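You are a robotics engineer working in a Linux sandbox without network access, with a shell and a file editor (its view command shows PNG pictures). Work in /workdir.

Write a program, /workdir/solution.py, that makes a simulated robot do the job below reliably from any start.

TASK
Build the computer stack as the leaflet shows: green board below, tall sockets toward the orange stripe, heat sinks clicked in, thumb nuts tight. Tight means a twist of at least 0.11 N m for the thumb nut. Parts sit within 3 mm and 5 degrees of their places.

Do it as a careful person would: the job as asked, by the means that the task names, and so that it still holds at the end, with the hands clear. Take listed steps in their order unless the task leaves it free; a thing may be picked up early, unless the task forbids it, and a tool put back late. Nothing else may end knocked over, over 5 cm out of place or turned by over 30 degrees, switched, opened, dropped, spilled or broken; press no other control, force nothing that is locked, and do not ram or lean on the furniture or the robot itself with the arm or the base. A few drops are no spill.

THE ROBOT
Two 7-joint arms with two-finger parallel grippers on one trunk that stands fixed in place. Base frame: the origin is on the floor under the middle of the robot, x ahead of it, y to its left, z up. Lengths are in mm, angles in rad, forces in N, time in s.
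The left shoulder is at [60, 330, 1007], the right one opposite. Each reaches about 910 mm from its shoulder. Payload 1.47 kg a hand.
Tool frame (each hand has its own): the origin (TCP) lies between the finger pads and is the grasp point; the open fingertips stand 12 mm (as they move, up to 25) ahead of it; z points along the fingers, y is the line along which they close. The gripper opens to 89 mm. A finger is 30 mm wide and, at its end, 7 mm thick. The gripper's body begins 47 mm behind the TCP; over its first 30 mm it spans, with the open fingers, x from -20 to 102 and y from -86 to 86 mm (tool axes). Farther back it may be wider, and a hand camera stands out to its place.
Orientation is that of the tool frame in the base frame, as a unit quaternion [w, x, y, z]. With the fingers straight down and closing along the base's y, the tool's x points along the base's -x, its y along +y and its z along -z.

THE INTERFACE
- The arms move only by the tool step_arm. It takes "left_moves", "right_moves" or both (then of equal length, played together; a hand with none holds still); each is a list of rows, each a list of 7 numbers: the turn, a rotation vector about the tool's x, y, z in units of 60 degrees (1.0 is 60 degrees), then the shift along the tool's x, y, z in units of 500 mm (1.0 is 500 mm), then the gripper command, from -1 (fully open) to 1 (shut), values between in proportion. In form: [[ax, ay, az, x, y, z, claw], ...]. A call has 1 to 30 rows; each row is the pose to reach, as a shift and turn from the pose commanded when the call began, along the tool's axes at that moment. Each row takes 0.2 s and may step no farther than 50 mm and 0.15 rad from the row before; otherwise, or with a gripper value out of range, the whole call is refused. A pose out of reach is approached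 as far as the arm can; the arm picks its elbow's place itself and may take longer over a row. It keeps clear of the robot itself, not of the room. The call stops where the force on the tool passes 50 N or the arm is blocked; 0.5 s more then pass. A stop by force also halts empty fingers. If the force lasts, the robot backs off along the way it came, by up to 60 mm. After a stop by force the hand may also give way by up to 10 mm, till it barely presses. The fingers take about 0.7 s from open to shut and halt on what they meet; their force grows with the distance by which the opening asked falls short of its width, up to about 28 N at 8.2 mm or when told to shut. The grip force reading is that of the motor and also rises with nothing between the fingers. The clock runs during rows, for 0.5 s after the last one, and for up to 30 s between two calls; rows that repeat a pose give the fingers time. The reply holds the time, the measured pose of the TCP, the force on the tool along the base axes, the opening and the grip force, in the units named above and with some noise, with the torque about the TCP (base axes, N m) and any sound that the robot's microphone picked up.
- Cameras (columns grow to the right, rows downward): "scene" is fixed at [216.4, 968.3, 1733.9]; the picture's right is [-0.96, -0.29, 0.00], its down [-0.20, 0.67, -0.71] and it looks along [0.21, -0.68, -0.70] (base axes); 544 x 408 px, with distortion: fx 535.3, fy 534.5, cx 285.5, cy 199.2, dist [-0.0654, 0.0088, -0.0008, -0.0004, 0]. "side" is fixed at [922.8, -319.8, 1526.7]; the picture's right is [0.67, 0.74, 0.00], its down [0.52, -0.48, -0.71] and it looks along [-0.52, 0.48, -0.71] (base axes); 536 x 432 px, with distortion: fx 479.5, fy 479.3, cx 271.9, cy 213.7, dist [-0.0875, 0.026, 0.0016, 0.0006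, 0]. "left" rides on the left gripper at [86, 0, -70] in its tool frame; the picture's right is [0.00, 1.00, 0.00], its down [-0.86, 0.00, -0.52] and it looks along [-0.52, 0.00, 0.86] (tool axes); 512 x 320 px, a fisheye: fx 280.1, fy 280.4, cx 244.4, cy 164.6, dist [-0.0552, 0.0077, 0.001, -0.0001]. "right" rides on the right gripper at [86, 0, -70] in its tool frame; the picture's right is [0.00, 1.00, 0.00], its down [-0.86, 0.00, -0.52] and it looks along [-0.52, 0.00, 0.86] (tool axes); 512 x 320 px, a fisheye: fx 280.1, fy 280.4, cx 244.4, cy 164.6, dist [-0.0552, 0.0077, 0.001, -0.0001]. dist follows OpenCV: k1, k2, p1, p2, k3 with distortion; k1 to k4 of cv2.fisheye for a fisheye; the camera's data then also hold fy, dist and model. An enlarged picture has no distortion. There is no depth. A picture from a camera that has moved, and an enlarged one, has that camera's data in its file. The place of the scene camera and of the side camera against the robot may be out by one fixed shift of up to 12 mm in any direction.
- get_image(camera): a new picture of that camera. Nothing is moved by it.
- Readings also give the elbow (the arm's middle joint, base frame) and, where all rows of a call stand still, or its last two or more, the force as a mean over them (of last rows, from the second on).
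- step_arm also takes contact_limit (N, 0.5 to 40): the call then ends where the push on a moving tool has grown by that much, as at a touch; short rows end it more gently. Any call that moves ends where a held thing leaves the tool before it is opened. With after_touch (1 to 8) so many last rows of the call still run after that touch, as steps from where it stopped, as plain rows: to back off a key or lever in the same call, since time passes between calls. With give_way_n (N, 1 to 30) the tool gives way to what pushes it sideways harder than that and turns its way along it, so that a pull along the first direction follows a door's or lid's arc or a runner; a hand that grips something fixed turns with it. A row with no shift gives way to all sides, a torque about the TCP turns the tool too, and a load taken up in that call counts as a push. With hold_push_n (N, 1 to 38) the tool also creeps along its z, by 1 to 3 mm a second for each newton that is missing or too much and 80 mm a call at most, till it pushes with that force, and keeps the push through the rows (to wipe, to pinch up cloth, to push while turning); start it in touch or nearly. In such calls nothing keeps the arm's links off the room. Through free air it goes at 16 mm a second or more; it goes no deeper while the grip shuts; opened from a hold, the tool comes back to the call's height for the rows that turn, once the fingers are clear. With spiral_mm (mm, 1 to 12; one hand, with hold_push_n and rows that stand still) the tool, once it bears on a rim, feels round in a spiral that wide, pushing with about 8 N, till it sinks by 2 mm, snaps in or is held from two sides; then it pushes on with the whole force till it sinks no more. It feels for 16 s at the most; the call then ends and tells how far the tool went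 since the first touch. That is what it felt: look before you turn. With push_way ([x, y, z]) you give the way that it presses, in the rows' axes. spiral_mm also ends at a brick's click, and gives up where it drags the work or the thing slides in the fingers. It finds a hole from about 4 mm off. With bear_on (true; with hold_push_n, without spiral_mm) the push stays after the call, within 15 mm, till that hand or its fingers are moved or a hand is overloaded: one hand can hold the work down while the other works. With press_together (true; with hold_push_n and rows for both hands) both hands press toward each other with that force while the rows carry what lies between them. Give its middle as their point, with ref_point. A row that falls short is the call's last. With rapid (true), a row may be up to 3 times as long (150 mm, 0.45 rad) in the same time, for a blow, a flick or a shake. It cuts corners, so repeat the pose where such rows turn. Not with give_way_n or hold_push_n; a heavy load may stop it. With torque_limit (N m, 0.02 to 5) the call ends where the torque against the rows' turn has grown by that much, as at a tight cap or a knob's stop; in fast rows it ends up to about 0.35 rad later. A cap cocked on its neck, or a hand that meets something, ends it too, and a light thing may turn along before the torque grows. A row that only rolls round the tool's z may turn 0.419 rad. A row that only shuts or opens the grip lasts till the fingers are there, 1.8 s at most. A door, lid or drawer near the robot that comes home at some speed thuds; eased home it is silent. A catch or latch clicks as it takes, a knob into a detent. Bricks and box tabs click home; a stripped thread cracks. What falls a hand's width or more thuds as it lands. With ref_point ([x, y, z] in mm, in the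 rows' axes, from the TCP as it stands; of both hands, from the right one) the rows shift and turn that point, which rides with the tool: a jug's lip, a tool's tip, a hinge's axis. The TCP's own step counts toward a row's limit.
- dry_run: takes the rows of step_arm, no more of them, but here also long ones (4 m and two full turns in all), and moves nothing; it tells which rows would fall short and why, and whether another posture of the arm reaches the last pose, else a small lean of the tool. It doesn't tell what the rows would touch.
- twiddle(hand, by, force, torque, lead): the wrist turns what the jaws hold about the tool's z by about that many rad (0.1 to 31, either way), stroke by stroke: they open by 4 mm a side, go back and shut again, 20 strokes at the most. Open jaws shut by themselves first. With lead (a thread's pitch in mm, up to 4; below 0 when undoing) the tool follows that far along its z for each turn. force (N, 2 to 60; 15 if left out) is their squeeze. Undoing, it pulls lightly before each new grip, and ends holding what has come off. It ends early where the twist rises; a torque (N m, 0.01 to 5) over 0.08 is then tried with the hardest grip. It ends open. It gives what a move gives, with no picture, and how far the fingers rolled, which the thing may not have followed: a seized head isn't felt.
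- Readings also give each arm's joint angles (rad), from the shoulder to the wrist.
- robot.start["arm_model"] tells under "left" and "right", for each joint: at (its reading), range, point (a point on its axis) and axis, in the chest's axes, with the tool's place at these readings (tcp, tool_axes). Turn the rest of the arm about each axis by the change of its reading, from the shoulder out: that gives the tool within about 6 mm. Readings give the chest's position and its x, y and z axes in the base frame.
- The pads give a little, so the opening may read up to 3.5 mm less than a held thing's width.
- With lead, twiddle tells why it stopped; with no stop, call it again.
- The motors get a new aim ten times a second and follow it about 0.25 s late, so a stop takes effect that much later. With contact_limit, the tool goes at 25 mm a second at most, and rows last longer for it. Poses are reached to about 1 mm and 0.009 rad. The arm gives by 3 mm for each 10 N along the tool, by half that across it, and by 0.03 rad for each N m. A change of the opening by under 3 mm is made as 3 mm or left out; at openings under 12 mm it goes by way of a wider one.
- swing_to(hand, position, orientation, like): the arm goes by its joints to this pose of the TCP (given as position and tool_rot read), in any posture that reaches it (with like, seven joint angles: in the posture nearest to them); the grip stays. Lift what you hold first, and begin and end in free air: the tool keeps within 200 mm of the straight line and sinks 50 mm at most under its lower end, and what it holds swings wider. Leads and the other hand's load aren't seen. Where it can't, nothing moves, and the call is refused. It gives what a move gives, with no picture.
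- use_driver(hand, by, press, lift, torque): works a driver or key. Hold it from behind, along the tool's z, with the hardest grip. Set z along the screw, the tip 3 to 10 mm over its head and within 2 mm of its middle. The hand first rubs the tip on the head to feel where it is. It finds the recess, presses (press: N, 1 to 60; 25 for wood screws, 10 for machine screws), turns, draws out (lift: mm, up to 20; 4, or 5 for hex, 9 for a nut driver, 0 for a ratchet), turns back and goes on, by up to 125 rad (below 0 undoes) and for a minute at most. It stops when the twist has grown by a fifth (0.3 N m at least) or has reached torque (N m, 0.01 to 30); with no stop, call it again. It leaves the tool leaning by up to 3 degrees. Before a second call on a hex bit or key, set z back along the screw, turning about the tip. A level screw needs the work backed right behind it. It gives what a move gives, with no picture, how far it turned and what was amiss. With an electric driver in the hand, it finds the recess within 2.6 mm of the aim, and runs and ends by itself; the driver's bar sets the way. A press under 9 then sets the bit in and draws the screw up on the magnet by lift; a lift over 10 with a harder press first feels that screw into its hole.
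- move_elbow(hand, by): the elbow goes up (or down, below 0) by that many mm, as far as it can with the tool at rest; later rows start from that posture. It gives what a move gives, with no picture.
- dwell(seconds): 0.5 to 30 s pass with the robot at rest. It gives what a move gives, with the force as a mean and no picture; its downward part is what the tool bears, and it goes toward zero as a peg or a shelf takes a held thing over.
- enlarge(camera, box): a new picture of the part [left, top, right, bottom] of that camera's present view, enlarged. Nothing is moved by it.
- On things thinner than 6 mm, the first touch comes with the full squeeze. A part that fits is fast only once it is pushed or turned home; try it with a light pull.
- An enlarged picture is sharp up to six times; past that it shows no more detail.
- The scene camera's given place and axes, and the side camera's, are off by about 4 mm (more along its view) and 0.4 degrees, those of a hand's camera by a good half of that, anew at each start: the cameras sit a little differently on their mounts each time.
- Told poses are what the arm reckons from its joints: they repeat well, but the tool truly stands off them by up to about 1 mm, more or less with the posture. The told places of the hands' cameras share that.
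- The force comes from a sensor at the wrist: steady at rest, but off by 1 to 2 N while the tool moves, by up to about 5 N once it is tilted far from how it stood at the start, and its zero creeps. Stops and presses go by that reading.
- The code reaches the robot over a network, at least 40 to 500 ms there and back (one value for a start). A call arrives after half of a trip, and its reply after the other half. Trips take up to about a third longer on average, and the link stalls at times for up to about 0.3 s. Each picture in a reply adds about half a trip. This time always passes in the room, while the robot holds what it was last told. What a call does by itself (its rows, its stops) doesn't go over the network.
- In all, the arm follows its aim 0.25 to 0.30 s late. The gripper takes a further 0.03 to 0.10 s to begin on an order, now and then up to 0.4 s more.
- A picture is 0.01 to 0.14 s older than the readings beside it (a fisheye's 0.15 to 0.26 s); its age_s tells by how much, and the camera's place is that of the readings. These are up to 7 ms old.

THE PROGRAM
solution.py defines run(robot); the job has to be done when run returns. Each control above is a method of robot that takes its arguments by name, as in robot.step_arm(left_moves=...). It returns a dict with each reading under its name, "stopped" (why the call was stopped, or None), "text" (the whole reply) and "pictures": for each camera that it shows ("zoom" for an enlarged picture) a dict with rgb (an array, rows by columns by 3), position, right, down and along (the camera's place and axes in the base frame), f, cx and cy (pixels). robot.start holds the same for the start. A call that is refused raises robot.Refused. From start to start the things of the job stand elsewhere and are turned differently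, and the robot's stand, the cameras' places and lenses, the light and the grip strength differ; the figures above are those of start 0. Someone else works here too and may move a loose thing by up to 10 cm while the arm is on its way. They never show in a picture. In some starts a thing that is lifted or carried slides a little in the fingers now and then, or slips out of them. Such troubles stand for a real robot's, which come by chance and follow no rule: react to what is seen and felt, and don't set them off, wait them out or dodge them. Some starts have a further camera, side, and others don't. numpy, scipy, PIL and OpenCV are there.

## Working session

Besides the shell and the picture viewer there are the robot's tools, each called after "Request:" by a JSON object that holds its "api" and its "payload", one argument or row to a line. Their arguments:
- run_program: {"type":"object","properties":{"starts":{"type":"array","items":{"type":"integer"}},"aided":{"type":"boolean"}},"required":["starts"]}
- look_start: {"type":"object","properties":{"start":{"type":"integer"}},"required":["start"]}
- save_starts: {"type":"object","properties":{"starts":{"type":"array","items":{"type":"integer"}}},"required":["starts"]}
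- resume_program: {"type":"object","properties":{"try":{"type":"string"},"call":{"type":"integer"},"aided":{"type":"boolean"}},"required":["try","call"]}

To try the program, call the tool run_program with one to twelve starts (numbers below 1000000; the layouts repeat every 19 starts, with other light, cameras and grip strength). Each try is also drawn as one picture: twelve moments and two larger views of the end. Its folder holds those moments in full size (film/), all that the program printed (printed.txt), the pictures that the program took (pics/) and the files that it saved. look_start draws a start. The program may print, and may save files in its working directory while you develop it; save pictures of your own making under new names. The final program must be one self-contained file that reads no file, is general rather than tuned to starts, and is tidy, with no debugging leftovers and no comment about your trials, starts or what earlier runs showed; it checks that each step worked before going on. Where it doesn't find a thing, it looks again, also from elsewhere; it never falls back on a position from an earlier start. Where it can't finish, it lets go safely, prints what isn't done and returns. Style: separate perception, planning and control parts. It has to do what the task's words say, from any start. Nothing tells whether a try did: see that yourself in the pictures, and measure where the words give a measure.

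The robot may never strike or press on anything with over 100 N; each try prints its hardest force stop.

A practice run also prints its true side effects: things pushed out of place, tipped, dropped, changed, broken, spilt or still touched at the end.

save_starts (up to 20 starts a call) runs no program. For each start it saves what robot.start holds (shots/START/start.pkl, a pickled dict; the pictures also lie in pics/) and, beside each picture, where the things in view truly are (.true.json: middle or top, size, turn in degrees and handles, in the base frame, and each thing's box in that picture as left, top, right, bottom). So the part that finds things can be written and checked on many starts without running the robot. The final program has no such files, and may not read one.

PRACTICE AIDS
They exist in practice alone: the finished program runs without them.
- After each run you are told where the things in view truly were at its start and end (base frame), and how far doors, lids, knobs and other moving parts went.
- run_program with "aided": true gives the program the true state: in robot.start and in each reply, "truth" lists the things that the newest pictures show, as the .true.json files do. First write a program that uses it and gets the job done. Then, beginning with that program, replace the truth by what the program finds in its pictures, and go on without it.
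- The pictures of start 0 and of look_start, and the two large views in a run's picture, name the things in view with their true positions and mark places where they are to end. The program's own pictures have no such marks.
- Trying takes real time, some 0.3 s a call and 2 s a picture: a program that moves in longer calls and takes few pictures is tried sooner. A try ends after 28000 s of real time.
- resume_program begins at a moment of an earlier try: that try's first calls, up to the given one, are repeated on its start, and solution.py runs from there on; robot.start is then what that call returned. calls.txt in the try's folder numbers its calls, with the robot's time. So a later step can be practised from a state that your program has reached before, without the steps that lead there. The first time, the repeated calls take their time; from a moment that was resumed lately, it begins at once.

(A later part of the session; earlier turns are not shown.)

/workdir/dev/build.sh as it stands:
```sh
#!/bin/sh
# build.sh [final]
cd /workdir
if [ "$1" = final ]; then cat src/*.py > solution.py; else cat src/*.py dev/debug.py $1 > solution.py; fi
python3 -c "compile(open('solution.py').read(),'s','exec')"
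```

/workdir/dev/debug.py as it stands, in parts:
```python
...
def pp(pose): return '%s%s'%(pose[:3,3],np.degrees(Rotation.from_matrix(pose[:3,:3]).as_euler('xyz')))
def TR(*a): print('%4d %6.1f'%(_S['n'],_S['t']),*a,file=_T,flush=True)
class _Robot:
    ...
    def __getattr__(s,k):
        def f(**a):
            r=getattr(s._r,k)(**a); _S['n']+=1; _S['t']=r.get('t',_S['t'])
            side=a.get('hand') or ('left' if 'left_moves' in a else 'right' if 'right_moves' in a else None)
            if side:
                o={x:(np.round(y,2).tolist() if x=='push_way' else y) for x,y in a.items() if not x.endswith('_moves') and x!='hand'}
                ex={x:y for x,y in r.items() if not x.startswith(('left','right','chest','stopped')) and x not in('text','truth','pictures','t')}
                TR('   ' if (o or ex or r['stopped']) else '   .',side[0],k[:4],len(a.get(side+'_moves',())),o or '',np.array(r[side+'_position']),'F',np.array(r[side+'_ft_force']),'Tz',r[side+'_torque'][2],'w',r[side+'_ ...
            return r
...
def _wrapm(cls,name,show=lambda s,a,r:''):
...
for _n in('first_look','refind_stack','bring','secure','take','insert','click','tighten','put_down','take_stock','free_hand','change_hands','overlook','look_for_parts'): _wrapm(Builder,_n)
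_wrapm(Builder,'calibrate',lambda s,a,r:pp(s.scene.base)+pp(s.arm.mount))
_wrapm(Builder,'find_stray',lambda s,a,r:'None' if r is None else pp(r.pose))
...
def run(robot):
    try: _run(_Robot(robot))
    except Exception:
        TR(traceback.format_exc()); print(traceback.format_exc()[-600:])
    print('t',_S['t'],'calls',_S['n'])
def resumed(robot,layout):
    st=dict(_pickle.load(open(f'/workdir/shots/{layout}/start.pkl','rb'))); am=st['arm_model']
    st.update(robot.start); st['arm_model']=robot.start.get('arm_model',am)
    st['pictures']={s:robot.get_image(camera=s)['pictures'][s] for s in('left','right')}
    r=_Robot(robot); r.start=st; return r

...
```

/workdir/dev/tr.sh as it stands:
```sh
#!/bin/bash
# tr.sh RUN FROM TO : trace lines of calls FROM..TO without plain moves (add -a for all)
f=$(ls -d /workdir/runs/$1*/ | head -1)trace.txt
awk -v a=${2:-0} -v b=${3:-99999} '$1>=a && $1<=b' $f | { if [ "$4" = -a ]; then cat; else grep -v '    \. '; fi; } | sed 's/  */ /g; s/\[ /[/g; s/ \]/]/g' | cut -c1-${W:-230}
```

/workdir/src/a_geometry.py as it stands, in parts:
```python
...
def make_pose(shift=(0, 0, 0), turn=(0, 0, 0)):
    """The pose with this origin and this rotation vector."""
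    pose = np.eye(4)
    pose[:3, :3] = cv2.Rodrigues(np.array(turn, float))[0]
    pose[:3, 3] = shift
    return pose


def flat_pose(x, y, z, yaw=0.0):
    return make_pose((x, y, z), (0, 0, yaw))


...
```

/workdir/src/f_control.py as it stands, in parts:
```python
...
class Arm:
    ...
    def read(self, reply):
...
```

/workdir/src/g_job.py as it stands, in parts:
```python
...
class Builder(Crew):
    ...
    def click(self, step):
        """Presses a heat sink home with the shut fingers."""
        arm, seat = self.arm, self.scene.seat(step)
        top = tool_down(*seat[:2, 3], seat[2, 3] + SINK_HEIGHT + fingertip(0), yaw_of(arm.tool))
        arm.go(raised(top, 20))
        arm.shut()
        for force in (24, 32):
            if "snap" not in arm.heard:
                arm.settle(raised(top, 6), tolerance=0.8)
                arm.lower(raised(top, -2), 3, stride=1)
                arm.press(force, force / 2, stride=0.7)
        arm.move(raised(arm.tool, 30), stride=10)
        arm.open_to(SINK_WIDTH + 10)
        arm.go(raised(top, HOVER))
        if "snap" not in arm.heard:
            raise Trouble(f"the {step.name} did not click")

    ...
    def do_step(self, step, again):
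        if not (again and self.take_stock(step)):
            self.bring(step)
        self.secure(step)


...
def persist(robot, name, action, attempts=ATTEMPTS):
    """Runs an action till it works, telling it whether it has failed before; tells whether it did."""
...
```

Request:
{"api": "run_program", "payload": {
  "starts": [43,51]
}}

```text
start 43: the program ran to its end; ended at 1418 s after 568 calls; force stops 0; side effects: none; picture: runs/021_start43/film.png
truly, at the start (base frame, mm): stack base middle [427.0, 32.0, 772.0], turned 26.0 degrees; green circuit board middle [346.0, 215.0, 765.0], turned -107.0 degrees; purple circuit board middle [441.0, 186.0, 765.0], turned -107.0 degrees; brass sleeve middle [348.0, -99.0, 763.0], turned -80.0 degrees; brass sleeve middle [392.0, -91.0, 763.0], turned -80.0 degrees; brass sleeve middle [435.0, -83.0, 763.0], turned -80.0 degrees; brass sleeve middle [478.0, -76.0, 763.0], turned -80.0 degrees; heat sink middle [293.0, 32.0, 748.0], turned 20.0 degrees; heat sink middle [544.0, 77.0, 748.0], turned 142.0 degrees; thumb nut middle [356.0, -144.0, 760.0], turned 100.0 degrees; thumb nut middle [400.0, -136.0, 760.0], turned 100.0 degrees; thumb nut middle [443.0, -129.0, 760.0], turned 100.0 degrees; thumb nut middle [486.0, -121.0, 760.0], turned 100.0 degrees; board rest middle [394.0, 201.0, 748.0], turned -107.0 degrees; peg holder middle [417.0, -110.0, 748.0], turned -80.0 degrees; stack leaflet middle [730.0, 93.0, 873.0], turned -77.0 degrees
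truly, at the end (base frame, mm): stack base middle [426.0, 31.0, 772.0], turned 24.0 degrees; green circuit board middle [427.0, 31.0, 770.0], turned 24.0 degrees; purple circuit board middle [426.0, 31.0, 801.0], turned 24.0 degrees; brass sleeve middle [451.0, 69.0, 778.0], turned -58.0 degrees; brass sleeve middle [471.0, 25.0, 779.0], turned -56.0 degrees; brass sleeve middle [401.0, -7.0, 779.0], turned -85.0 degrees; brass sleeve middle [381.0, 37.0, 779.0], turned -85.0 degrees; heat sink middle [427.0, 31.0, 773.0], turned 25.0 degrees; heat sink middle [425.0, 31.0, 805.0], turned -156.0 degrees; thumb nut middle [400.0, -7.0, 807.0], turned 137.0 degrees; thumb nut middle [471.0, 26.0, 807.0], turned 117.0 degrees; thumb nut middle [380.0, 37.0, 807.0], turned 83.0 degrees; thumb nut middle [451.0, 69.0, 807.0], turned -142.0 degrees; folded orange t-shirt middle [345.0, 395.0, 771.0], turned -89.0 degrees; folded orange t-shirt middle [355.0, 399.0, 750.0], turned -91.0 degrees; orange t-shirt middle [327.0, 686.0, 766.0], its own corners (two of the hem, then the upper outer ends) [[310.0, 694.0, 741.0], [344.0, 636.0, 741.0], [366.0, 599.0, 745.0], [261.0, 759.0, 741.0]], the middle of its top edge [328.0, 571.0, 741.0], 24% lying open
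t 1418.2 calls 568

start 51: the program ran to its end; ended at 1306 s after 557 calls; force stops 0; side effects: none; picture: runs/021_start51/film.png
truly, at the start (base frame, mm): stack base middle [430.0, 59.0, 772.0], turned -134.0 degrees; green circuit board middle [409.0, 210.0, 765.0], turned -96.0 degrees; purple circuit board middle [509.0, 200.0, 765.0], turned -96.0 degrees; brass sleeve middle [401.0, -64.0, 763.0], turned -93.0 degrees; brass sleeve middle [445.0, -66.0, 763.0], turned -93.0 degrees; brass sleeve middle [489.0, -68.0, 763.0], turned -93.0 degrees; brass sleeve middle [533.0, -70.0, 763.0], turned -93.0 degrees; heat sink middle [613.0, 102.0, 748.0], turned 37.0 degrees; heat sink middle [626.0, -160.0, 748.0], turned 65.0 degrees; thumb nut middle [399.0, -110.0, 760.0], turned 87.0 degrees; thumb nut middle [443.0, -112.0, 760.0], turned 87.0 degrees; thumb nut middle [487.0, -114.0, 760.0], turned 87.0 degrees; thumb nut middle [531.0, -116.0, 760.0], turned 87.0 degrees; board rest middle [459.0, 205.0, 748.0], turned -96.0 degrees; peg holder middle [466.0, -90.0, 748.0], turned -93.0 degrees; folded orange t-shirt middle [445.0, 395.0, 771.0], turned -89.0 degrees
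truly, at the end (base frame, mm): stack base middle [429.0, 57.0, 772.0], turned -135.0 degrees; green circuit board middle [430.0, 56.0, 770.0], turned -135.0 degrees; purple circuit board middle [430.0, 56.0, 801.0], turned -135.0 degrees; brass sleeve middle [418.0, 12.0, 779.0], turned -72.0 degrees; brass sleeve middle [473.0, 68.0, 779.0], turned -67.0 degrees; brass sleeve middle [440.0, 101.0, 779.0], turned -83.0 degrees; brass sleeve middle [385.0, 45.0, 779.0], turned -113.0 degrees; heat sink middle [430.0, 56.0, 773.0], turned 45.0 degrees; heat sink middle [430.0, 57.0, 805.0], turned 135.0 degrees; thumb nut middle [439.0, 101.0, 807.0], turned 37.0 degrees; thumb nut middle [419.0, 12.0, 807.0], turned 77.0 degrees; thumb nut middle [473.0, 67.0, 807.0], turned 74.0 degrees; thumb nut middle [384.0, 46.0, 807.0], turned 90.0 degrees; folded orange t-shirt middle [445.0, 395.0, 771.0], turned -89.0 degrees; folded orange t-shirt middle [455.0, 400.0, 750.0], turned -91.0 degrees; orange t-shirt middle [427.0, 686.0, 766.0], its own corners (two of the hem, then the upper outer ends) [[410.0, 694.0, 741.0], [444.0, 636.0, 741.0], [466.0, 599.0, 745.0], [361.0, 759.0, 741.0]], the middle of its top edge [428.0, 571.0, 741.0], 24% lying open
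t 1306.1 calls 557
```

```bash
cd /workdir && grep -E "check_load|!!|seen_height [0-9i-]|twist_borne [0-9]|> (take|insert|click)" runs/021_start43/trace.txt | grep -v "> check_load" | sed 's/  */ /g' | cut -c1-110 | awk '{ $2=""; printf "%s | ", $0 } END {print ""}' | sed 's/< check_load//g; s/< seen_height/SH/g' | fold -w 4000; echo; grep "fit_pose BASE" runs/021_start43/trace.txt | awk '{print $1,$5,$6,$7,$8,$11,$12}' | sed 's/\[//g' | awk 'NR%3==0' | tr '\n' ';'
```

```text
68  > take | 79  > insert green board | 84   [-0.5 -0.2 17.85][179.74 -0.07 -0.47] | 91   [-0.21 -0.4 17.85][179.67 -0.08 -0.48] | 95  SH 0.4 | 95  > take | 109  > insert lower heat sink | 116   [-0.4 -0.25 31.78][179.91 -0.08 -0.59] | 125   [-0.62 -0.37 31.78][179.84 -0.13 -0.58] | 129  SH 1.6 | 129  > click lower heat sink | 140  SH 0.3 | 140  > take | 154  > insert sleeve 1 | 160   [ 0.15 0.11 41.43][-179.38 -0.04 -60.26] | 168   [ 1.44 -0.31 41.16][-179.29 0.56 -60.25] | 172  SH 1.1 | 172  > take | 184  > insert sleeve 2 | 189   [-0.37 0.18 42.27][-179.78 -0.02 -30.16] | 195   [-0.54 0.23 42.27][-179.93 -0.69 -30.16] | 199  SH 0.1 | 199  > take | 211  > insert sleeve 3 | 216   [ 0.17 -0.11 43.08][-179.5 0.21 -30.15] | 225   [-0.4 -0.07 43.08][-179.74 0.39 -30.15] | 229  SH 0.7 | 229  > take | 243  > insert sleeve 4 | 249   [-0.04 0.14 42.98][179.99 0.75 -59.74] | 257   [-0. -0.62 42.97][179.8 0.59 -59.74] | 261  SH 0.3 | 261  > take | 274  > insert purple board | 279   [-0.31 -0.59 17.65][-179.57 0.1 -0.47] | 291   [-0.79 -0.33 17.64][-179.59 -0.08 -0.6 ] | 295  SH 0.6 | 295  > take | 306  > insert upper heat sink | 311   [ 0.46 -0.1 32.28][-179.95 -0.26 -90.72] | 324   [ 0.04 0.02 32.27][-179.76 -0.27 -90.53] | 328  SH 1.7 | 328  > click upper heat sink | 339  SH 0.6 | 339  > take | 349  > insert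 thumb nut 1 | 354   [-0.22 -0.04 42.48][-179.53 0.62 -30.01] | 363   [-0.1 -0. 42.48][-179.47 0.93 -30.01] | 393  < twist_borne 0.09 | 409  < twist_borne 0.16 | 413  SH -0.0 | 413  > take | 423  > insert thumb nut 2 | 429   [-0.05 -0.68 42.77][-179.23 0.61 -30.01] | 438   [ 0.13 -0.47 42.78][-179.46 0.51 -30.01] | 464  < twist_borne 0.18 | 468  SH 1.4 | 468  > take | 479  > insert thumb nut 3 | 483   [-0.39 0.19 42.98][179.47 0.18 -30.13] | 490   [-1.14 0.18 42.56][-179.22 -1.3 -27.27] | 511  < twist_borne 0.19 | 515  SH 0.1 | 515  > take | 527  > insert thumb nut 4 | 532   [-0.43 -0.24 42.68][-179.99 1.49 -60.1 ] | 541   [-0.52 -0.47 42.68][179.43 1.69 -60.1 ] | 561  < twist_borne 0.15 | 565  SH 0.7 | 

117 0.68 426.57 32.21 740.92] 26.6 ];161 0.83 426.95 32.3 740.92] 26.67] d;198 0.76 426.84 32.87 740.92] 26.76] d;250 0.65 426.96 31.65 740.93]-0.06 d -0.25;294 0.74 426.84 32.54 740.93] 26.56] d;338 0.66 426.83 32.46 740.93] 26.59] d;373 0.78 426.55 32.21 740.92] 26.64] d;412 0.87 426.32 32.36 740.92]-0.05 d 0.41;448 0.44 425.74 31.42 740.92]-0.04 d ;484 0.86 425.77 32.24 740.92] 25.98] d;504 0.66 425.39 33.02 740.92]-0.06 d ;544 0.63 425.09 31.68 740.92]-0. d ;564 0.72 425.53 30.51 740.92] 24.83] d;
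```

```bash
cd /workdir && n=$(grep -m1 "> click" runs/021_start43/trace.txt | awk '{print $1}'); W=190 dev/tr.sh 021_start43 $n $((n+12)) -a
```

```text
 129 201.4 fit_pose SINK 0.98 [427.56 31.92 767.85][0.66 0.51 26.93] d [0.71 -0.41 1.63] 0.0s
 129 201.4 < seen_height 1.6
 129 201.4 > click lower heat sink
 130 203.7 . l step 2 [427.3 31.7 827.2] F [-0.2 0. 0.2] Tz -0.01 w 38.0 q7 1.3 
 131 205.4 . l step 3 [427.3 31.8 827.2] F [-0.1 -0.1 0.3] Tz -0.01 w 0.0 q7 1.3 
 132 206.9 . l step 4 [427.2 33.3 812.8] F [-0.3 0.1 0.4] Tz 0.0 w 0.0 q7 1.3 
 133 208.4 . l step 4 [426.3 31.9 813.4] F [-0.1 0.2 0.1] Tz 0.0 w 0.0 q7 1.3 
 134 210.9 l step 9 {'contact_limit': 3} [427.1 32.5 807.2] F [0. 0.3 0.7] Tz 0.0 w 0.0 q7 1.3 stopped in row 9 (left hand): TOUCH 
 135 214.7 l step 18 {'contact_limit': 24} [427.4 32. 806.] F [0. -0.3 0.2] Tz -0.01 w 0.0 q7 1.3 stopped in row 16 (left hand): TOUCH {'heard': 'snap'}
 136 216.5 . l step 5 [426.8 32. 836.8] F [-0.1 0. 0.4] Tz -0.01 w 0.0 q7 1.2 
 137 218.0 . l step 2 [426.8 32. 836.6] F [-0.1 0.1 0.4] Tz -0.01 w 38.0 q7 1.2 
 138 219.2 . l step 2 [427.2 32.6 851.6] F [-0.2 -0.2 0.3] Tz -0.01 w 38.0 q7 1.2 
 138 219.2 > seen_height lower heat sink
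 139 219.2 match STACK 0.48 [427.32 32.15 740.91][0.15 0.16 26.23] d [0.48 -0.19 -0.01] 0.2s
 139 219.2 match STACK 0.55 [427.63 31.96 741.29][0.06 0.11 26.39] d [0.79 -0.38 0.37] 0.4s
 139 219.2 fit_pose BASE 0.67 [426.89 32.3 740.93][0.12 -0.09 26.49] d [-0.61 0.43 0.] 0.0s
 140 219.2 fit_pose SINK 0.96 [427.6 31.95 766.56][0.38 0.52 26.45] d [0.71 -0.34 0.34] 0.0s
 140 219.2 < seen_height 0.3
 140 219.2 > bring sleeve 1
 140 219.2 > fitting sleeve 1 
 140 219.2 < fitting L cost 1.2 tip (0, 0, 18) at [349.44 -99.77 791.72][-180. -0.01 -60.] -> [451.08 71.17 807.32][180. 0. -33.51]
 140 219.2 > take 
 140 219.2 > calibrate
 140 219.2 < calibrate [426.89 32.3 740.92][0. 0. 26.49][0.48 -0.82 0.2][0.13 -0.12 -0.01]
 141 222.0 . l step 2 [427.2 32.6 851.6] F [-0.1 -0.1 0.] Tz -0.01 w 20.9 q7 1.2 
```

```bash
cd /workdir && sed -i 's|arm.press(force, force / 2, stride=0.7)|arm.press(force, 0.6 * force, stride=0.7)|' src/g_job.py && grep -E "< (calibrate|feel_bench)" runs/020_start43/trace.txt | head -3; grep -n "left the tool" runs/020_start43/calls.txt | cut -c1-200; sed -n '84,87p' runs/020_start43/calls.txt | cut -c1-160; W=190 dev/tr.sh 021_start43 162 168; W=190 dev/tr.sh 021_start43 357 363
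```

```text
  23   49.6 < feel_bench 740.7
  42   73.3 < calibrate [427.07  32.4  740.72][ 0.    0.   26.64][ 0.05 -1.11  0.12][ 0.13 -0.04  0.01]
84 128.9 s step_arm
85 133.3 s step_arm
86 134.6 s step_arm
87 136.1 s step_arm
 163 252.7 l step 3 {'contact_limit': 6} [451.8 72.2 849.3] F [-0.1 -0.2 0.4] Tz 0.0 w 10.3 q7 0.1 
 166 260.1 l step 18 {'contact_limit': 6} [450.9 71.6 814.2] F [0.1 -0.2 0.2] Tz -0.01 w 10.3 q7 0.1 
 167 262.3 l step 6 {'contact_limit': 6} [450.7 72. 806.9] F [-0.2 -0.1 1.1] Tz 0.0 w 10.3 q7 0.1 stopped in row 6 (left hand): TOUCH 
 167 262.3 load in goal [-0.03 -0.02 0.96][-0.27 0.1 -0.24]
 167 262.3 > check_load
 168 262.3 fit_pose SLEEVE 1.00 [452. 71.03 765.48][-0.1 -0.36 26.43] d [0.99 -0.2 -0.] 0.0s
 168 262.3 match SLEEVE 0.97 [452.32 70.86 765.77][-0.18 -0.51 26.43] d [1.31 -0.37 0.29] 0.0s
 168 262.3 < check_load [1.44 -0.31 41.16][-179.29 0.56 -60.25]
 168 262.3 load in goal [0.98 -0.93 1.24][-0.18 -0.51 -0.24]
 168 262.3 > secure sleeve 1
 357 538.6 l step 3 {'contact_limit': 6} [452.3 71.4 850.7] F [-0.4 0.4 0.6] Tz 0.01 w 18.6 q7 0.1 
 362 546.9 l step 8 {'contact_limit': 6} [451.6 71.7 843.4] F [-0.4 0.4 0.8] Tz -0.01 w 18.6 q7 0.2 stopped in row 7 (left hand): TOUCH 
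 362 546.9 load in goal [-0.11 0.12 4.8][-0.12 -0.13 0.07]
 362 546.9 > check_load
 363 546.9 fit_pose NUT 0.93 [451.12 71.34 800.93][-0.06 -0.44 -3.45] d [0.07 -0.1 -0.] 0.0s
 363 546.9 < check_load [-0.1 -0. 42.48][-179.47 0.93 -30.01]
 363 546.9 load in goal [-0.03 0.03 4.8][-0.06 -0.44 0.07]
 363 546.9 > secure thumb nut 1
 363 546.9 > tighten thumb nut 1
```

```bash
cd /workdir && cat > dev/e10.py <<'EOF'
def run(robot):
  try:
    robot=resumed(robot,43%19); B=Builder(robot); B.arm,B.idle=B.idle,B.arm
    sc=B.scene; sc.bench=740.7; sc.base=flat_pose(427.07,32.4,740.7,np.radians(26.64))
    B.arm.mount=make_pose((0.05,-1.11,0.12),np.radians((0.13,-0.04,0.01))); B.arm.calibrated=True; B.arm.claw=1.0
    print(persist(robot,'x',lambda again:B.do_step(sc.to_do[0],True),2))
  except Exception: print(traceback.format_exc()[-900:])
EOF
dev/build.sh dev/e10.py
```

```text
(no output)
```

Request:
{"api": "resume_program", "payload": {
  "try": "020_start43",
  "call": 85
}}

```text
start 43: the program ran to its end; ended at 340 s after 141 calls; force stops 0; side effects: none; picture: runs/022_start43/film.png
truly, at the start (base frame, mm): stack base middle [427.0, 32.0, 772.0], turned 26.0 degrees; green circuit board middle [346.0, 215.0, 765.0], turned -107.0 degrees; purple circuit board middle [441.0, 186.0, 765.0], turned -107.0 degrees; brass sleeve middle [348.0, -99.0, 763.0], turned -80.0 degrees; brass sleeve middle [392.0, -91.0, 763.0], turned -80.0 degrees; brass sleeve middle [435.0, -83.0, 763.0], turned -80.0 degrees; brass sleeve middle [478.0, -76.0, 763.0], turned -80.0 degrees; heat sink middle [293.0, 32.0, 748.0], turned 20.0 degrees; heat sink middle [544.0, 77.0, 748.0], turned 142.0 degrees; thumb nut middle [356.0, -144.0, 760.0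], turned 100.0 degrees; thumb nut middle [400.0, -136.0, 760.0], turned 100.0 degrees; thumb nut middle [443.0, -129.0, 760.0], turned 100.0 degrees; thumb nut middle [486.0, -121.0, 760.0], turned 100.0 degrees; board rest middle [394.0, 201.0, 748.0], turned -107.0 degrees; peg holder middle [417.0, -110.0, 748.0], turned -80.0 degrees; stack leaflet middle [730.0, 93.0, 873.0], turned -77.0 degrees
truly, at the end (base frame, mm): stack base middle [427.0, 32.0, 772.0], turned 26.0 degrees; green circuit board middle [428.0, 32.0, 770.0], turned 25.0 degrees; purple circuit board middle [441.0, 186.0, 765.0], turned -107.0 degrees; brass sleeve middle [348.0, -99.0, 763.0], turned -80.0 degrees; brass sleeve middle [392.0, -91.0, 763.0], turned -80.0 degrees; brass sleeve middle [435.0, -83.0, 763.0], turned -80.0 degrees; brass sleeve middle [478.0, -76.0, 763.0], turned -80.0 degrees; heat sink middle [293.0, 32.0, 748.0], turned 20.0 degrees; heat sink middle [544.0, 77.0, 748.0], turned 142.0 degrees; thumb nut middle [356.0, -144.0, 760.0], turned 100.0 degrees; thumb nut middle [400.0, -136.0, 760.0], turned 100.0 degrees; thumb nut middle [443.0, -129.0, 760.0], turned 100.0 degrees; thumb nut middle [486.0, -121.0, 760.0], turned 100.0 degrees; peg holder middle [417.0, -110.0, 748.0], turned -80.0 degrees; board rest middle [394.0, 201.0, 748.0], turned -107.0 degrees; stack leaflet middle [730.0, 93.0, 873.0], turned -77.0 degrees
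True
```

```bash
cd /workdir && W=210 dev/tr.sh 022_start43 | grep -vE "match|fit_pose|calibrate" | head -60
```

```text
 0 0.0 > take_stock green board
 0 0.0 > free_hand
 4 139.7 > overlook green board
 6 142.4 > seen_height green board
 8 142.4 < seen_height inf
 8 142.4 > look_for_parts green board 
 9 145.5 > survey
 47 194.0 < survey purple [441. 186. 758.]; board [393. 200. 741.]; peg ho [420. -109. 741.]; thumb [358. -145. 749.]; thumb [445. -129. 749.]; thumb [488. -121. 749.]; thumb [401. -137. 749.]; sleeve [350. -10
 47 194.0 > find_stray green board 
 57 210.3 stray green board [427.2 31.6 755.7] [418.33 22.33 782.2][122.56 2.43 9.74] 4.6s
 57 210.3 < find_stray [418.33 22.33 782.2][122.56 2.43 9.74]
 57 210.3 > bring green board
 57 210.3 > relay 
 57 210.3 < relay L cost 27.5 tip (0, 24, 4.85) at [432.06 -1.43 813.13][-147.47 0. 8.19] -> 
 57 210.3 > take 
 62 226.9 l step 3 {'contact_limit': 8} [435.5 -25.4 850.8] F [-0.1 -0.1 0.4] Tz -0.02 w 23.9 q7 1.2 
 65 230.8 l step 5 {'contact_limit': 5} [432.8 -1.2 814.] F [-0.2 0.1 0.6] Tz -0.02 w 23.9 q7 1.3 
 69 236.7 > put_down
 69 236.7 > redirect 
 69 236.7 < redirect L cost 28.4 tip (0, 0, 0) at [432.7 -1.7 829.3][-147.61 0.31 7.97] -> [586.2 -35.91 788.75][130.23 -0.32 33.1]
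 74 247.1 l step 7 {'contact_limit': 8} [586. -35.7 829.2] F [-0.3 -0.2 0.] Tz 0.04 w 9.5 q7 0.7 
 75 251.0 l step 16 {'contact_limit': 3} [586.4 -35.9 798.5] F [-0.2 -0.2 -0.1] Tz 0.03 w 9.9 q7 0.7 
 76 254.3 l step 15 {'contact_limit': 2.5} [587. -36.3 788.7] F [0.3 -0.2 1.1] Tz 0.0 w 9.9 q7 0.7 stopped in row 13 (left hand): TOUCH 
 78 257.2 > look_for_parts green board 
 79 258.9 > survey
 107 289.7 < survey green [596. -66. 741.]; purple [441. 186. 758.]; board [393. 201. 741.]; peg ho [418. -109. 741.]; thumb [488. -120. 749.]; thumb [358. -144. 749.]; thumb [401. -136. 749.]; thumb [445. -128
 107 289.7 > fitting green board 
 107 289.7 < fitting L cost 4.9 tip (0, 0, 1.8) at [596.43 -66.03 763.62][179.92 0.04 -154.58] -> [427.26 32.41 785.62][180. 0. -153.43]
 107 289.7 > take 
 111 300.6 l step 6 {'contact_limit': 8} [596.5 -66. 808.8] F [-0.3 -0.4 0.3] Tz 0.0 w 69.5 q7 -2.3 
 114 304.7 l step 5 {'contact_limit': 5} [595.2 -67.6 763.9] F [0.1 -0.3 0.2] Tz 0.0 w 69.5 q7 -2.3 
 117 308.2 > insert green board 
 121 314.6 l step 3 {'contact_limit': 8} [427. 32.7 848.3] F [-0.2 0. -0.2] Tz 0.0 w 57.8 q7 -2.1 
 121 314.6 > check_load
 122 314.6 < check_load [0.03 -0.02 23.18][-179.72 -0.26 179.68]
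 125 318.1 l step 3 {'contact_limit': 6} [426.4 31.4 831.4] F [-0.1 -0.1 -0.1] Tz -0.01 w 57.8 q7 -2.2 
 133 333.2 l step 18 {'contact_limit': 6} [427. 31.9 795.4] F [-0.2 -0.5 -0.3] Tz -0.01 w 57.8 q7 -2.3 
 134 335.4 l step 6 {'contact_limit': 6} [427.5 32. 786.1] F [-0.1 -0.2 0.5] Tz 0.01 w 57.8 q7 -2.3 stopped in row 6 (left hand): TOUCH 
 134 335.4 load in goal [0.81 -0.12 0.22][0.07 -0.16 -0.17]
 134 335.4 > check_load
 135 335.4 < check_load [0.33 -0.02 23.18][-179.84 -0.31 179.67]
 135 335.4 load in goal [0.51 -0.12 0.22][-0.06 -0.11 -0.17]
 135 335.4 > secure green board
 137 338.6 > seen_height green board
 139 338.6 < seen_height 0.2
```

View /workdir/runs/022_start43/film.png

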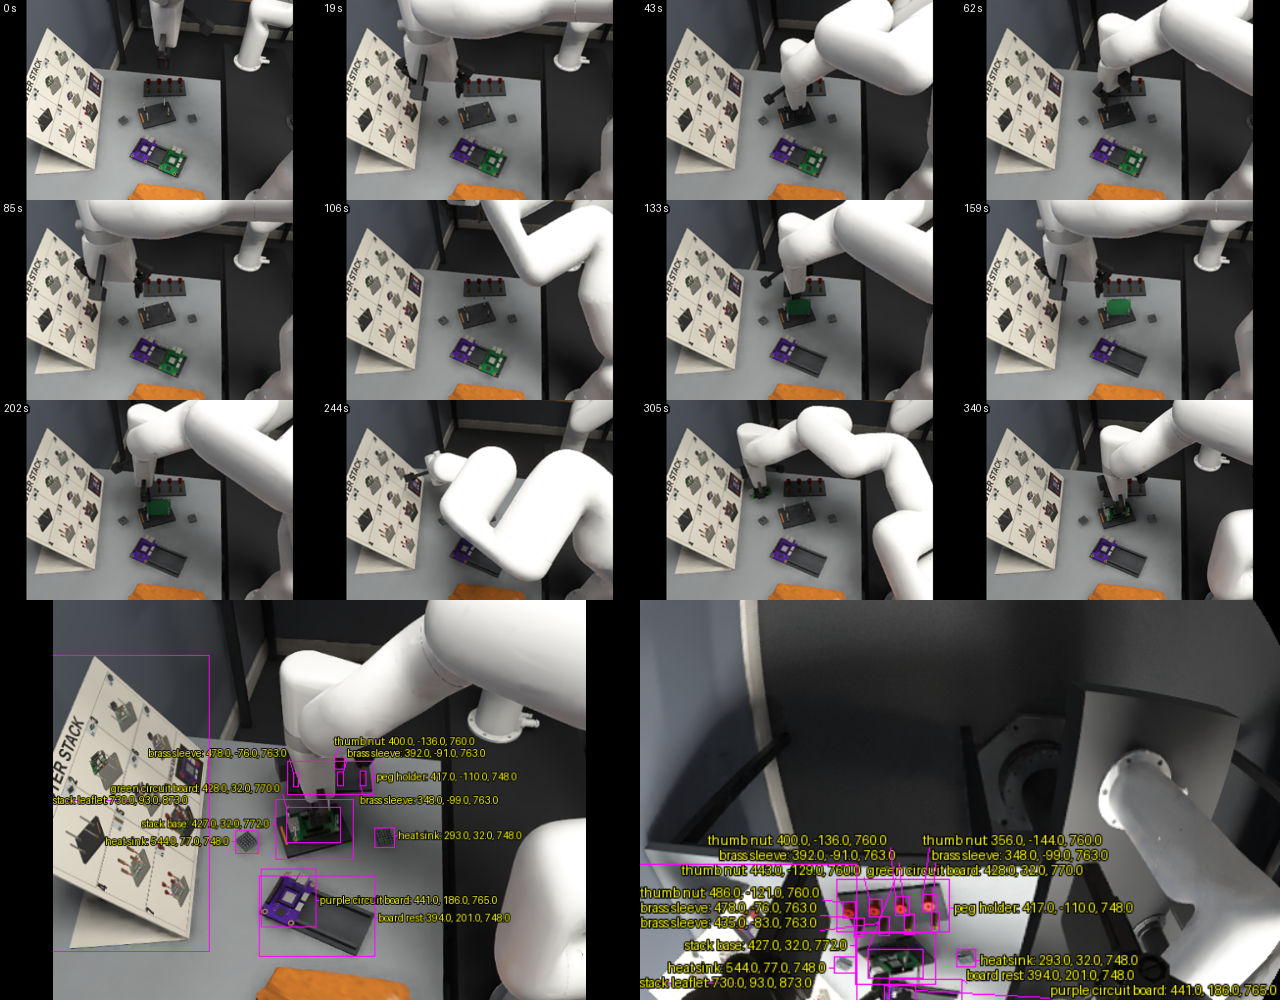

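```bash
cd /workdir && python3 - <<'EOF'
p='dev/debug.py'; s=open(p).read()
s=s.replace("""            if side:
""","""            if side:
                _S['elbow']=min(_S.get('elbow',9999),r[side+'_elbow'][2])
""").replace("print('t',_S['t'],'calls',_S['n'])","print('elbow',_S.get('elbow'))")
s=s.replace("'q7 %.1f'%r[side+'_joint angles'][6],","'q7 %.1f e%.0f'%(r[side+'_joint angles'][6],r[side+'_elbow'][2]),")
s=s.replace("_wrapm(Builder,'calibrate',lambda s,a,r:pp(s.scene.base)+pp(s.arm.mount))","""_fm=fit_mount
def fit_mount(*a):
    r=_fm(*a); TR('< mount',r and pp(r[0])+pp(r[1])); return r""")
open(p,'w').write(s)
EOF
dev/build.sh
```

```text
(no output)
```

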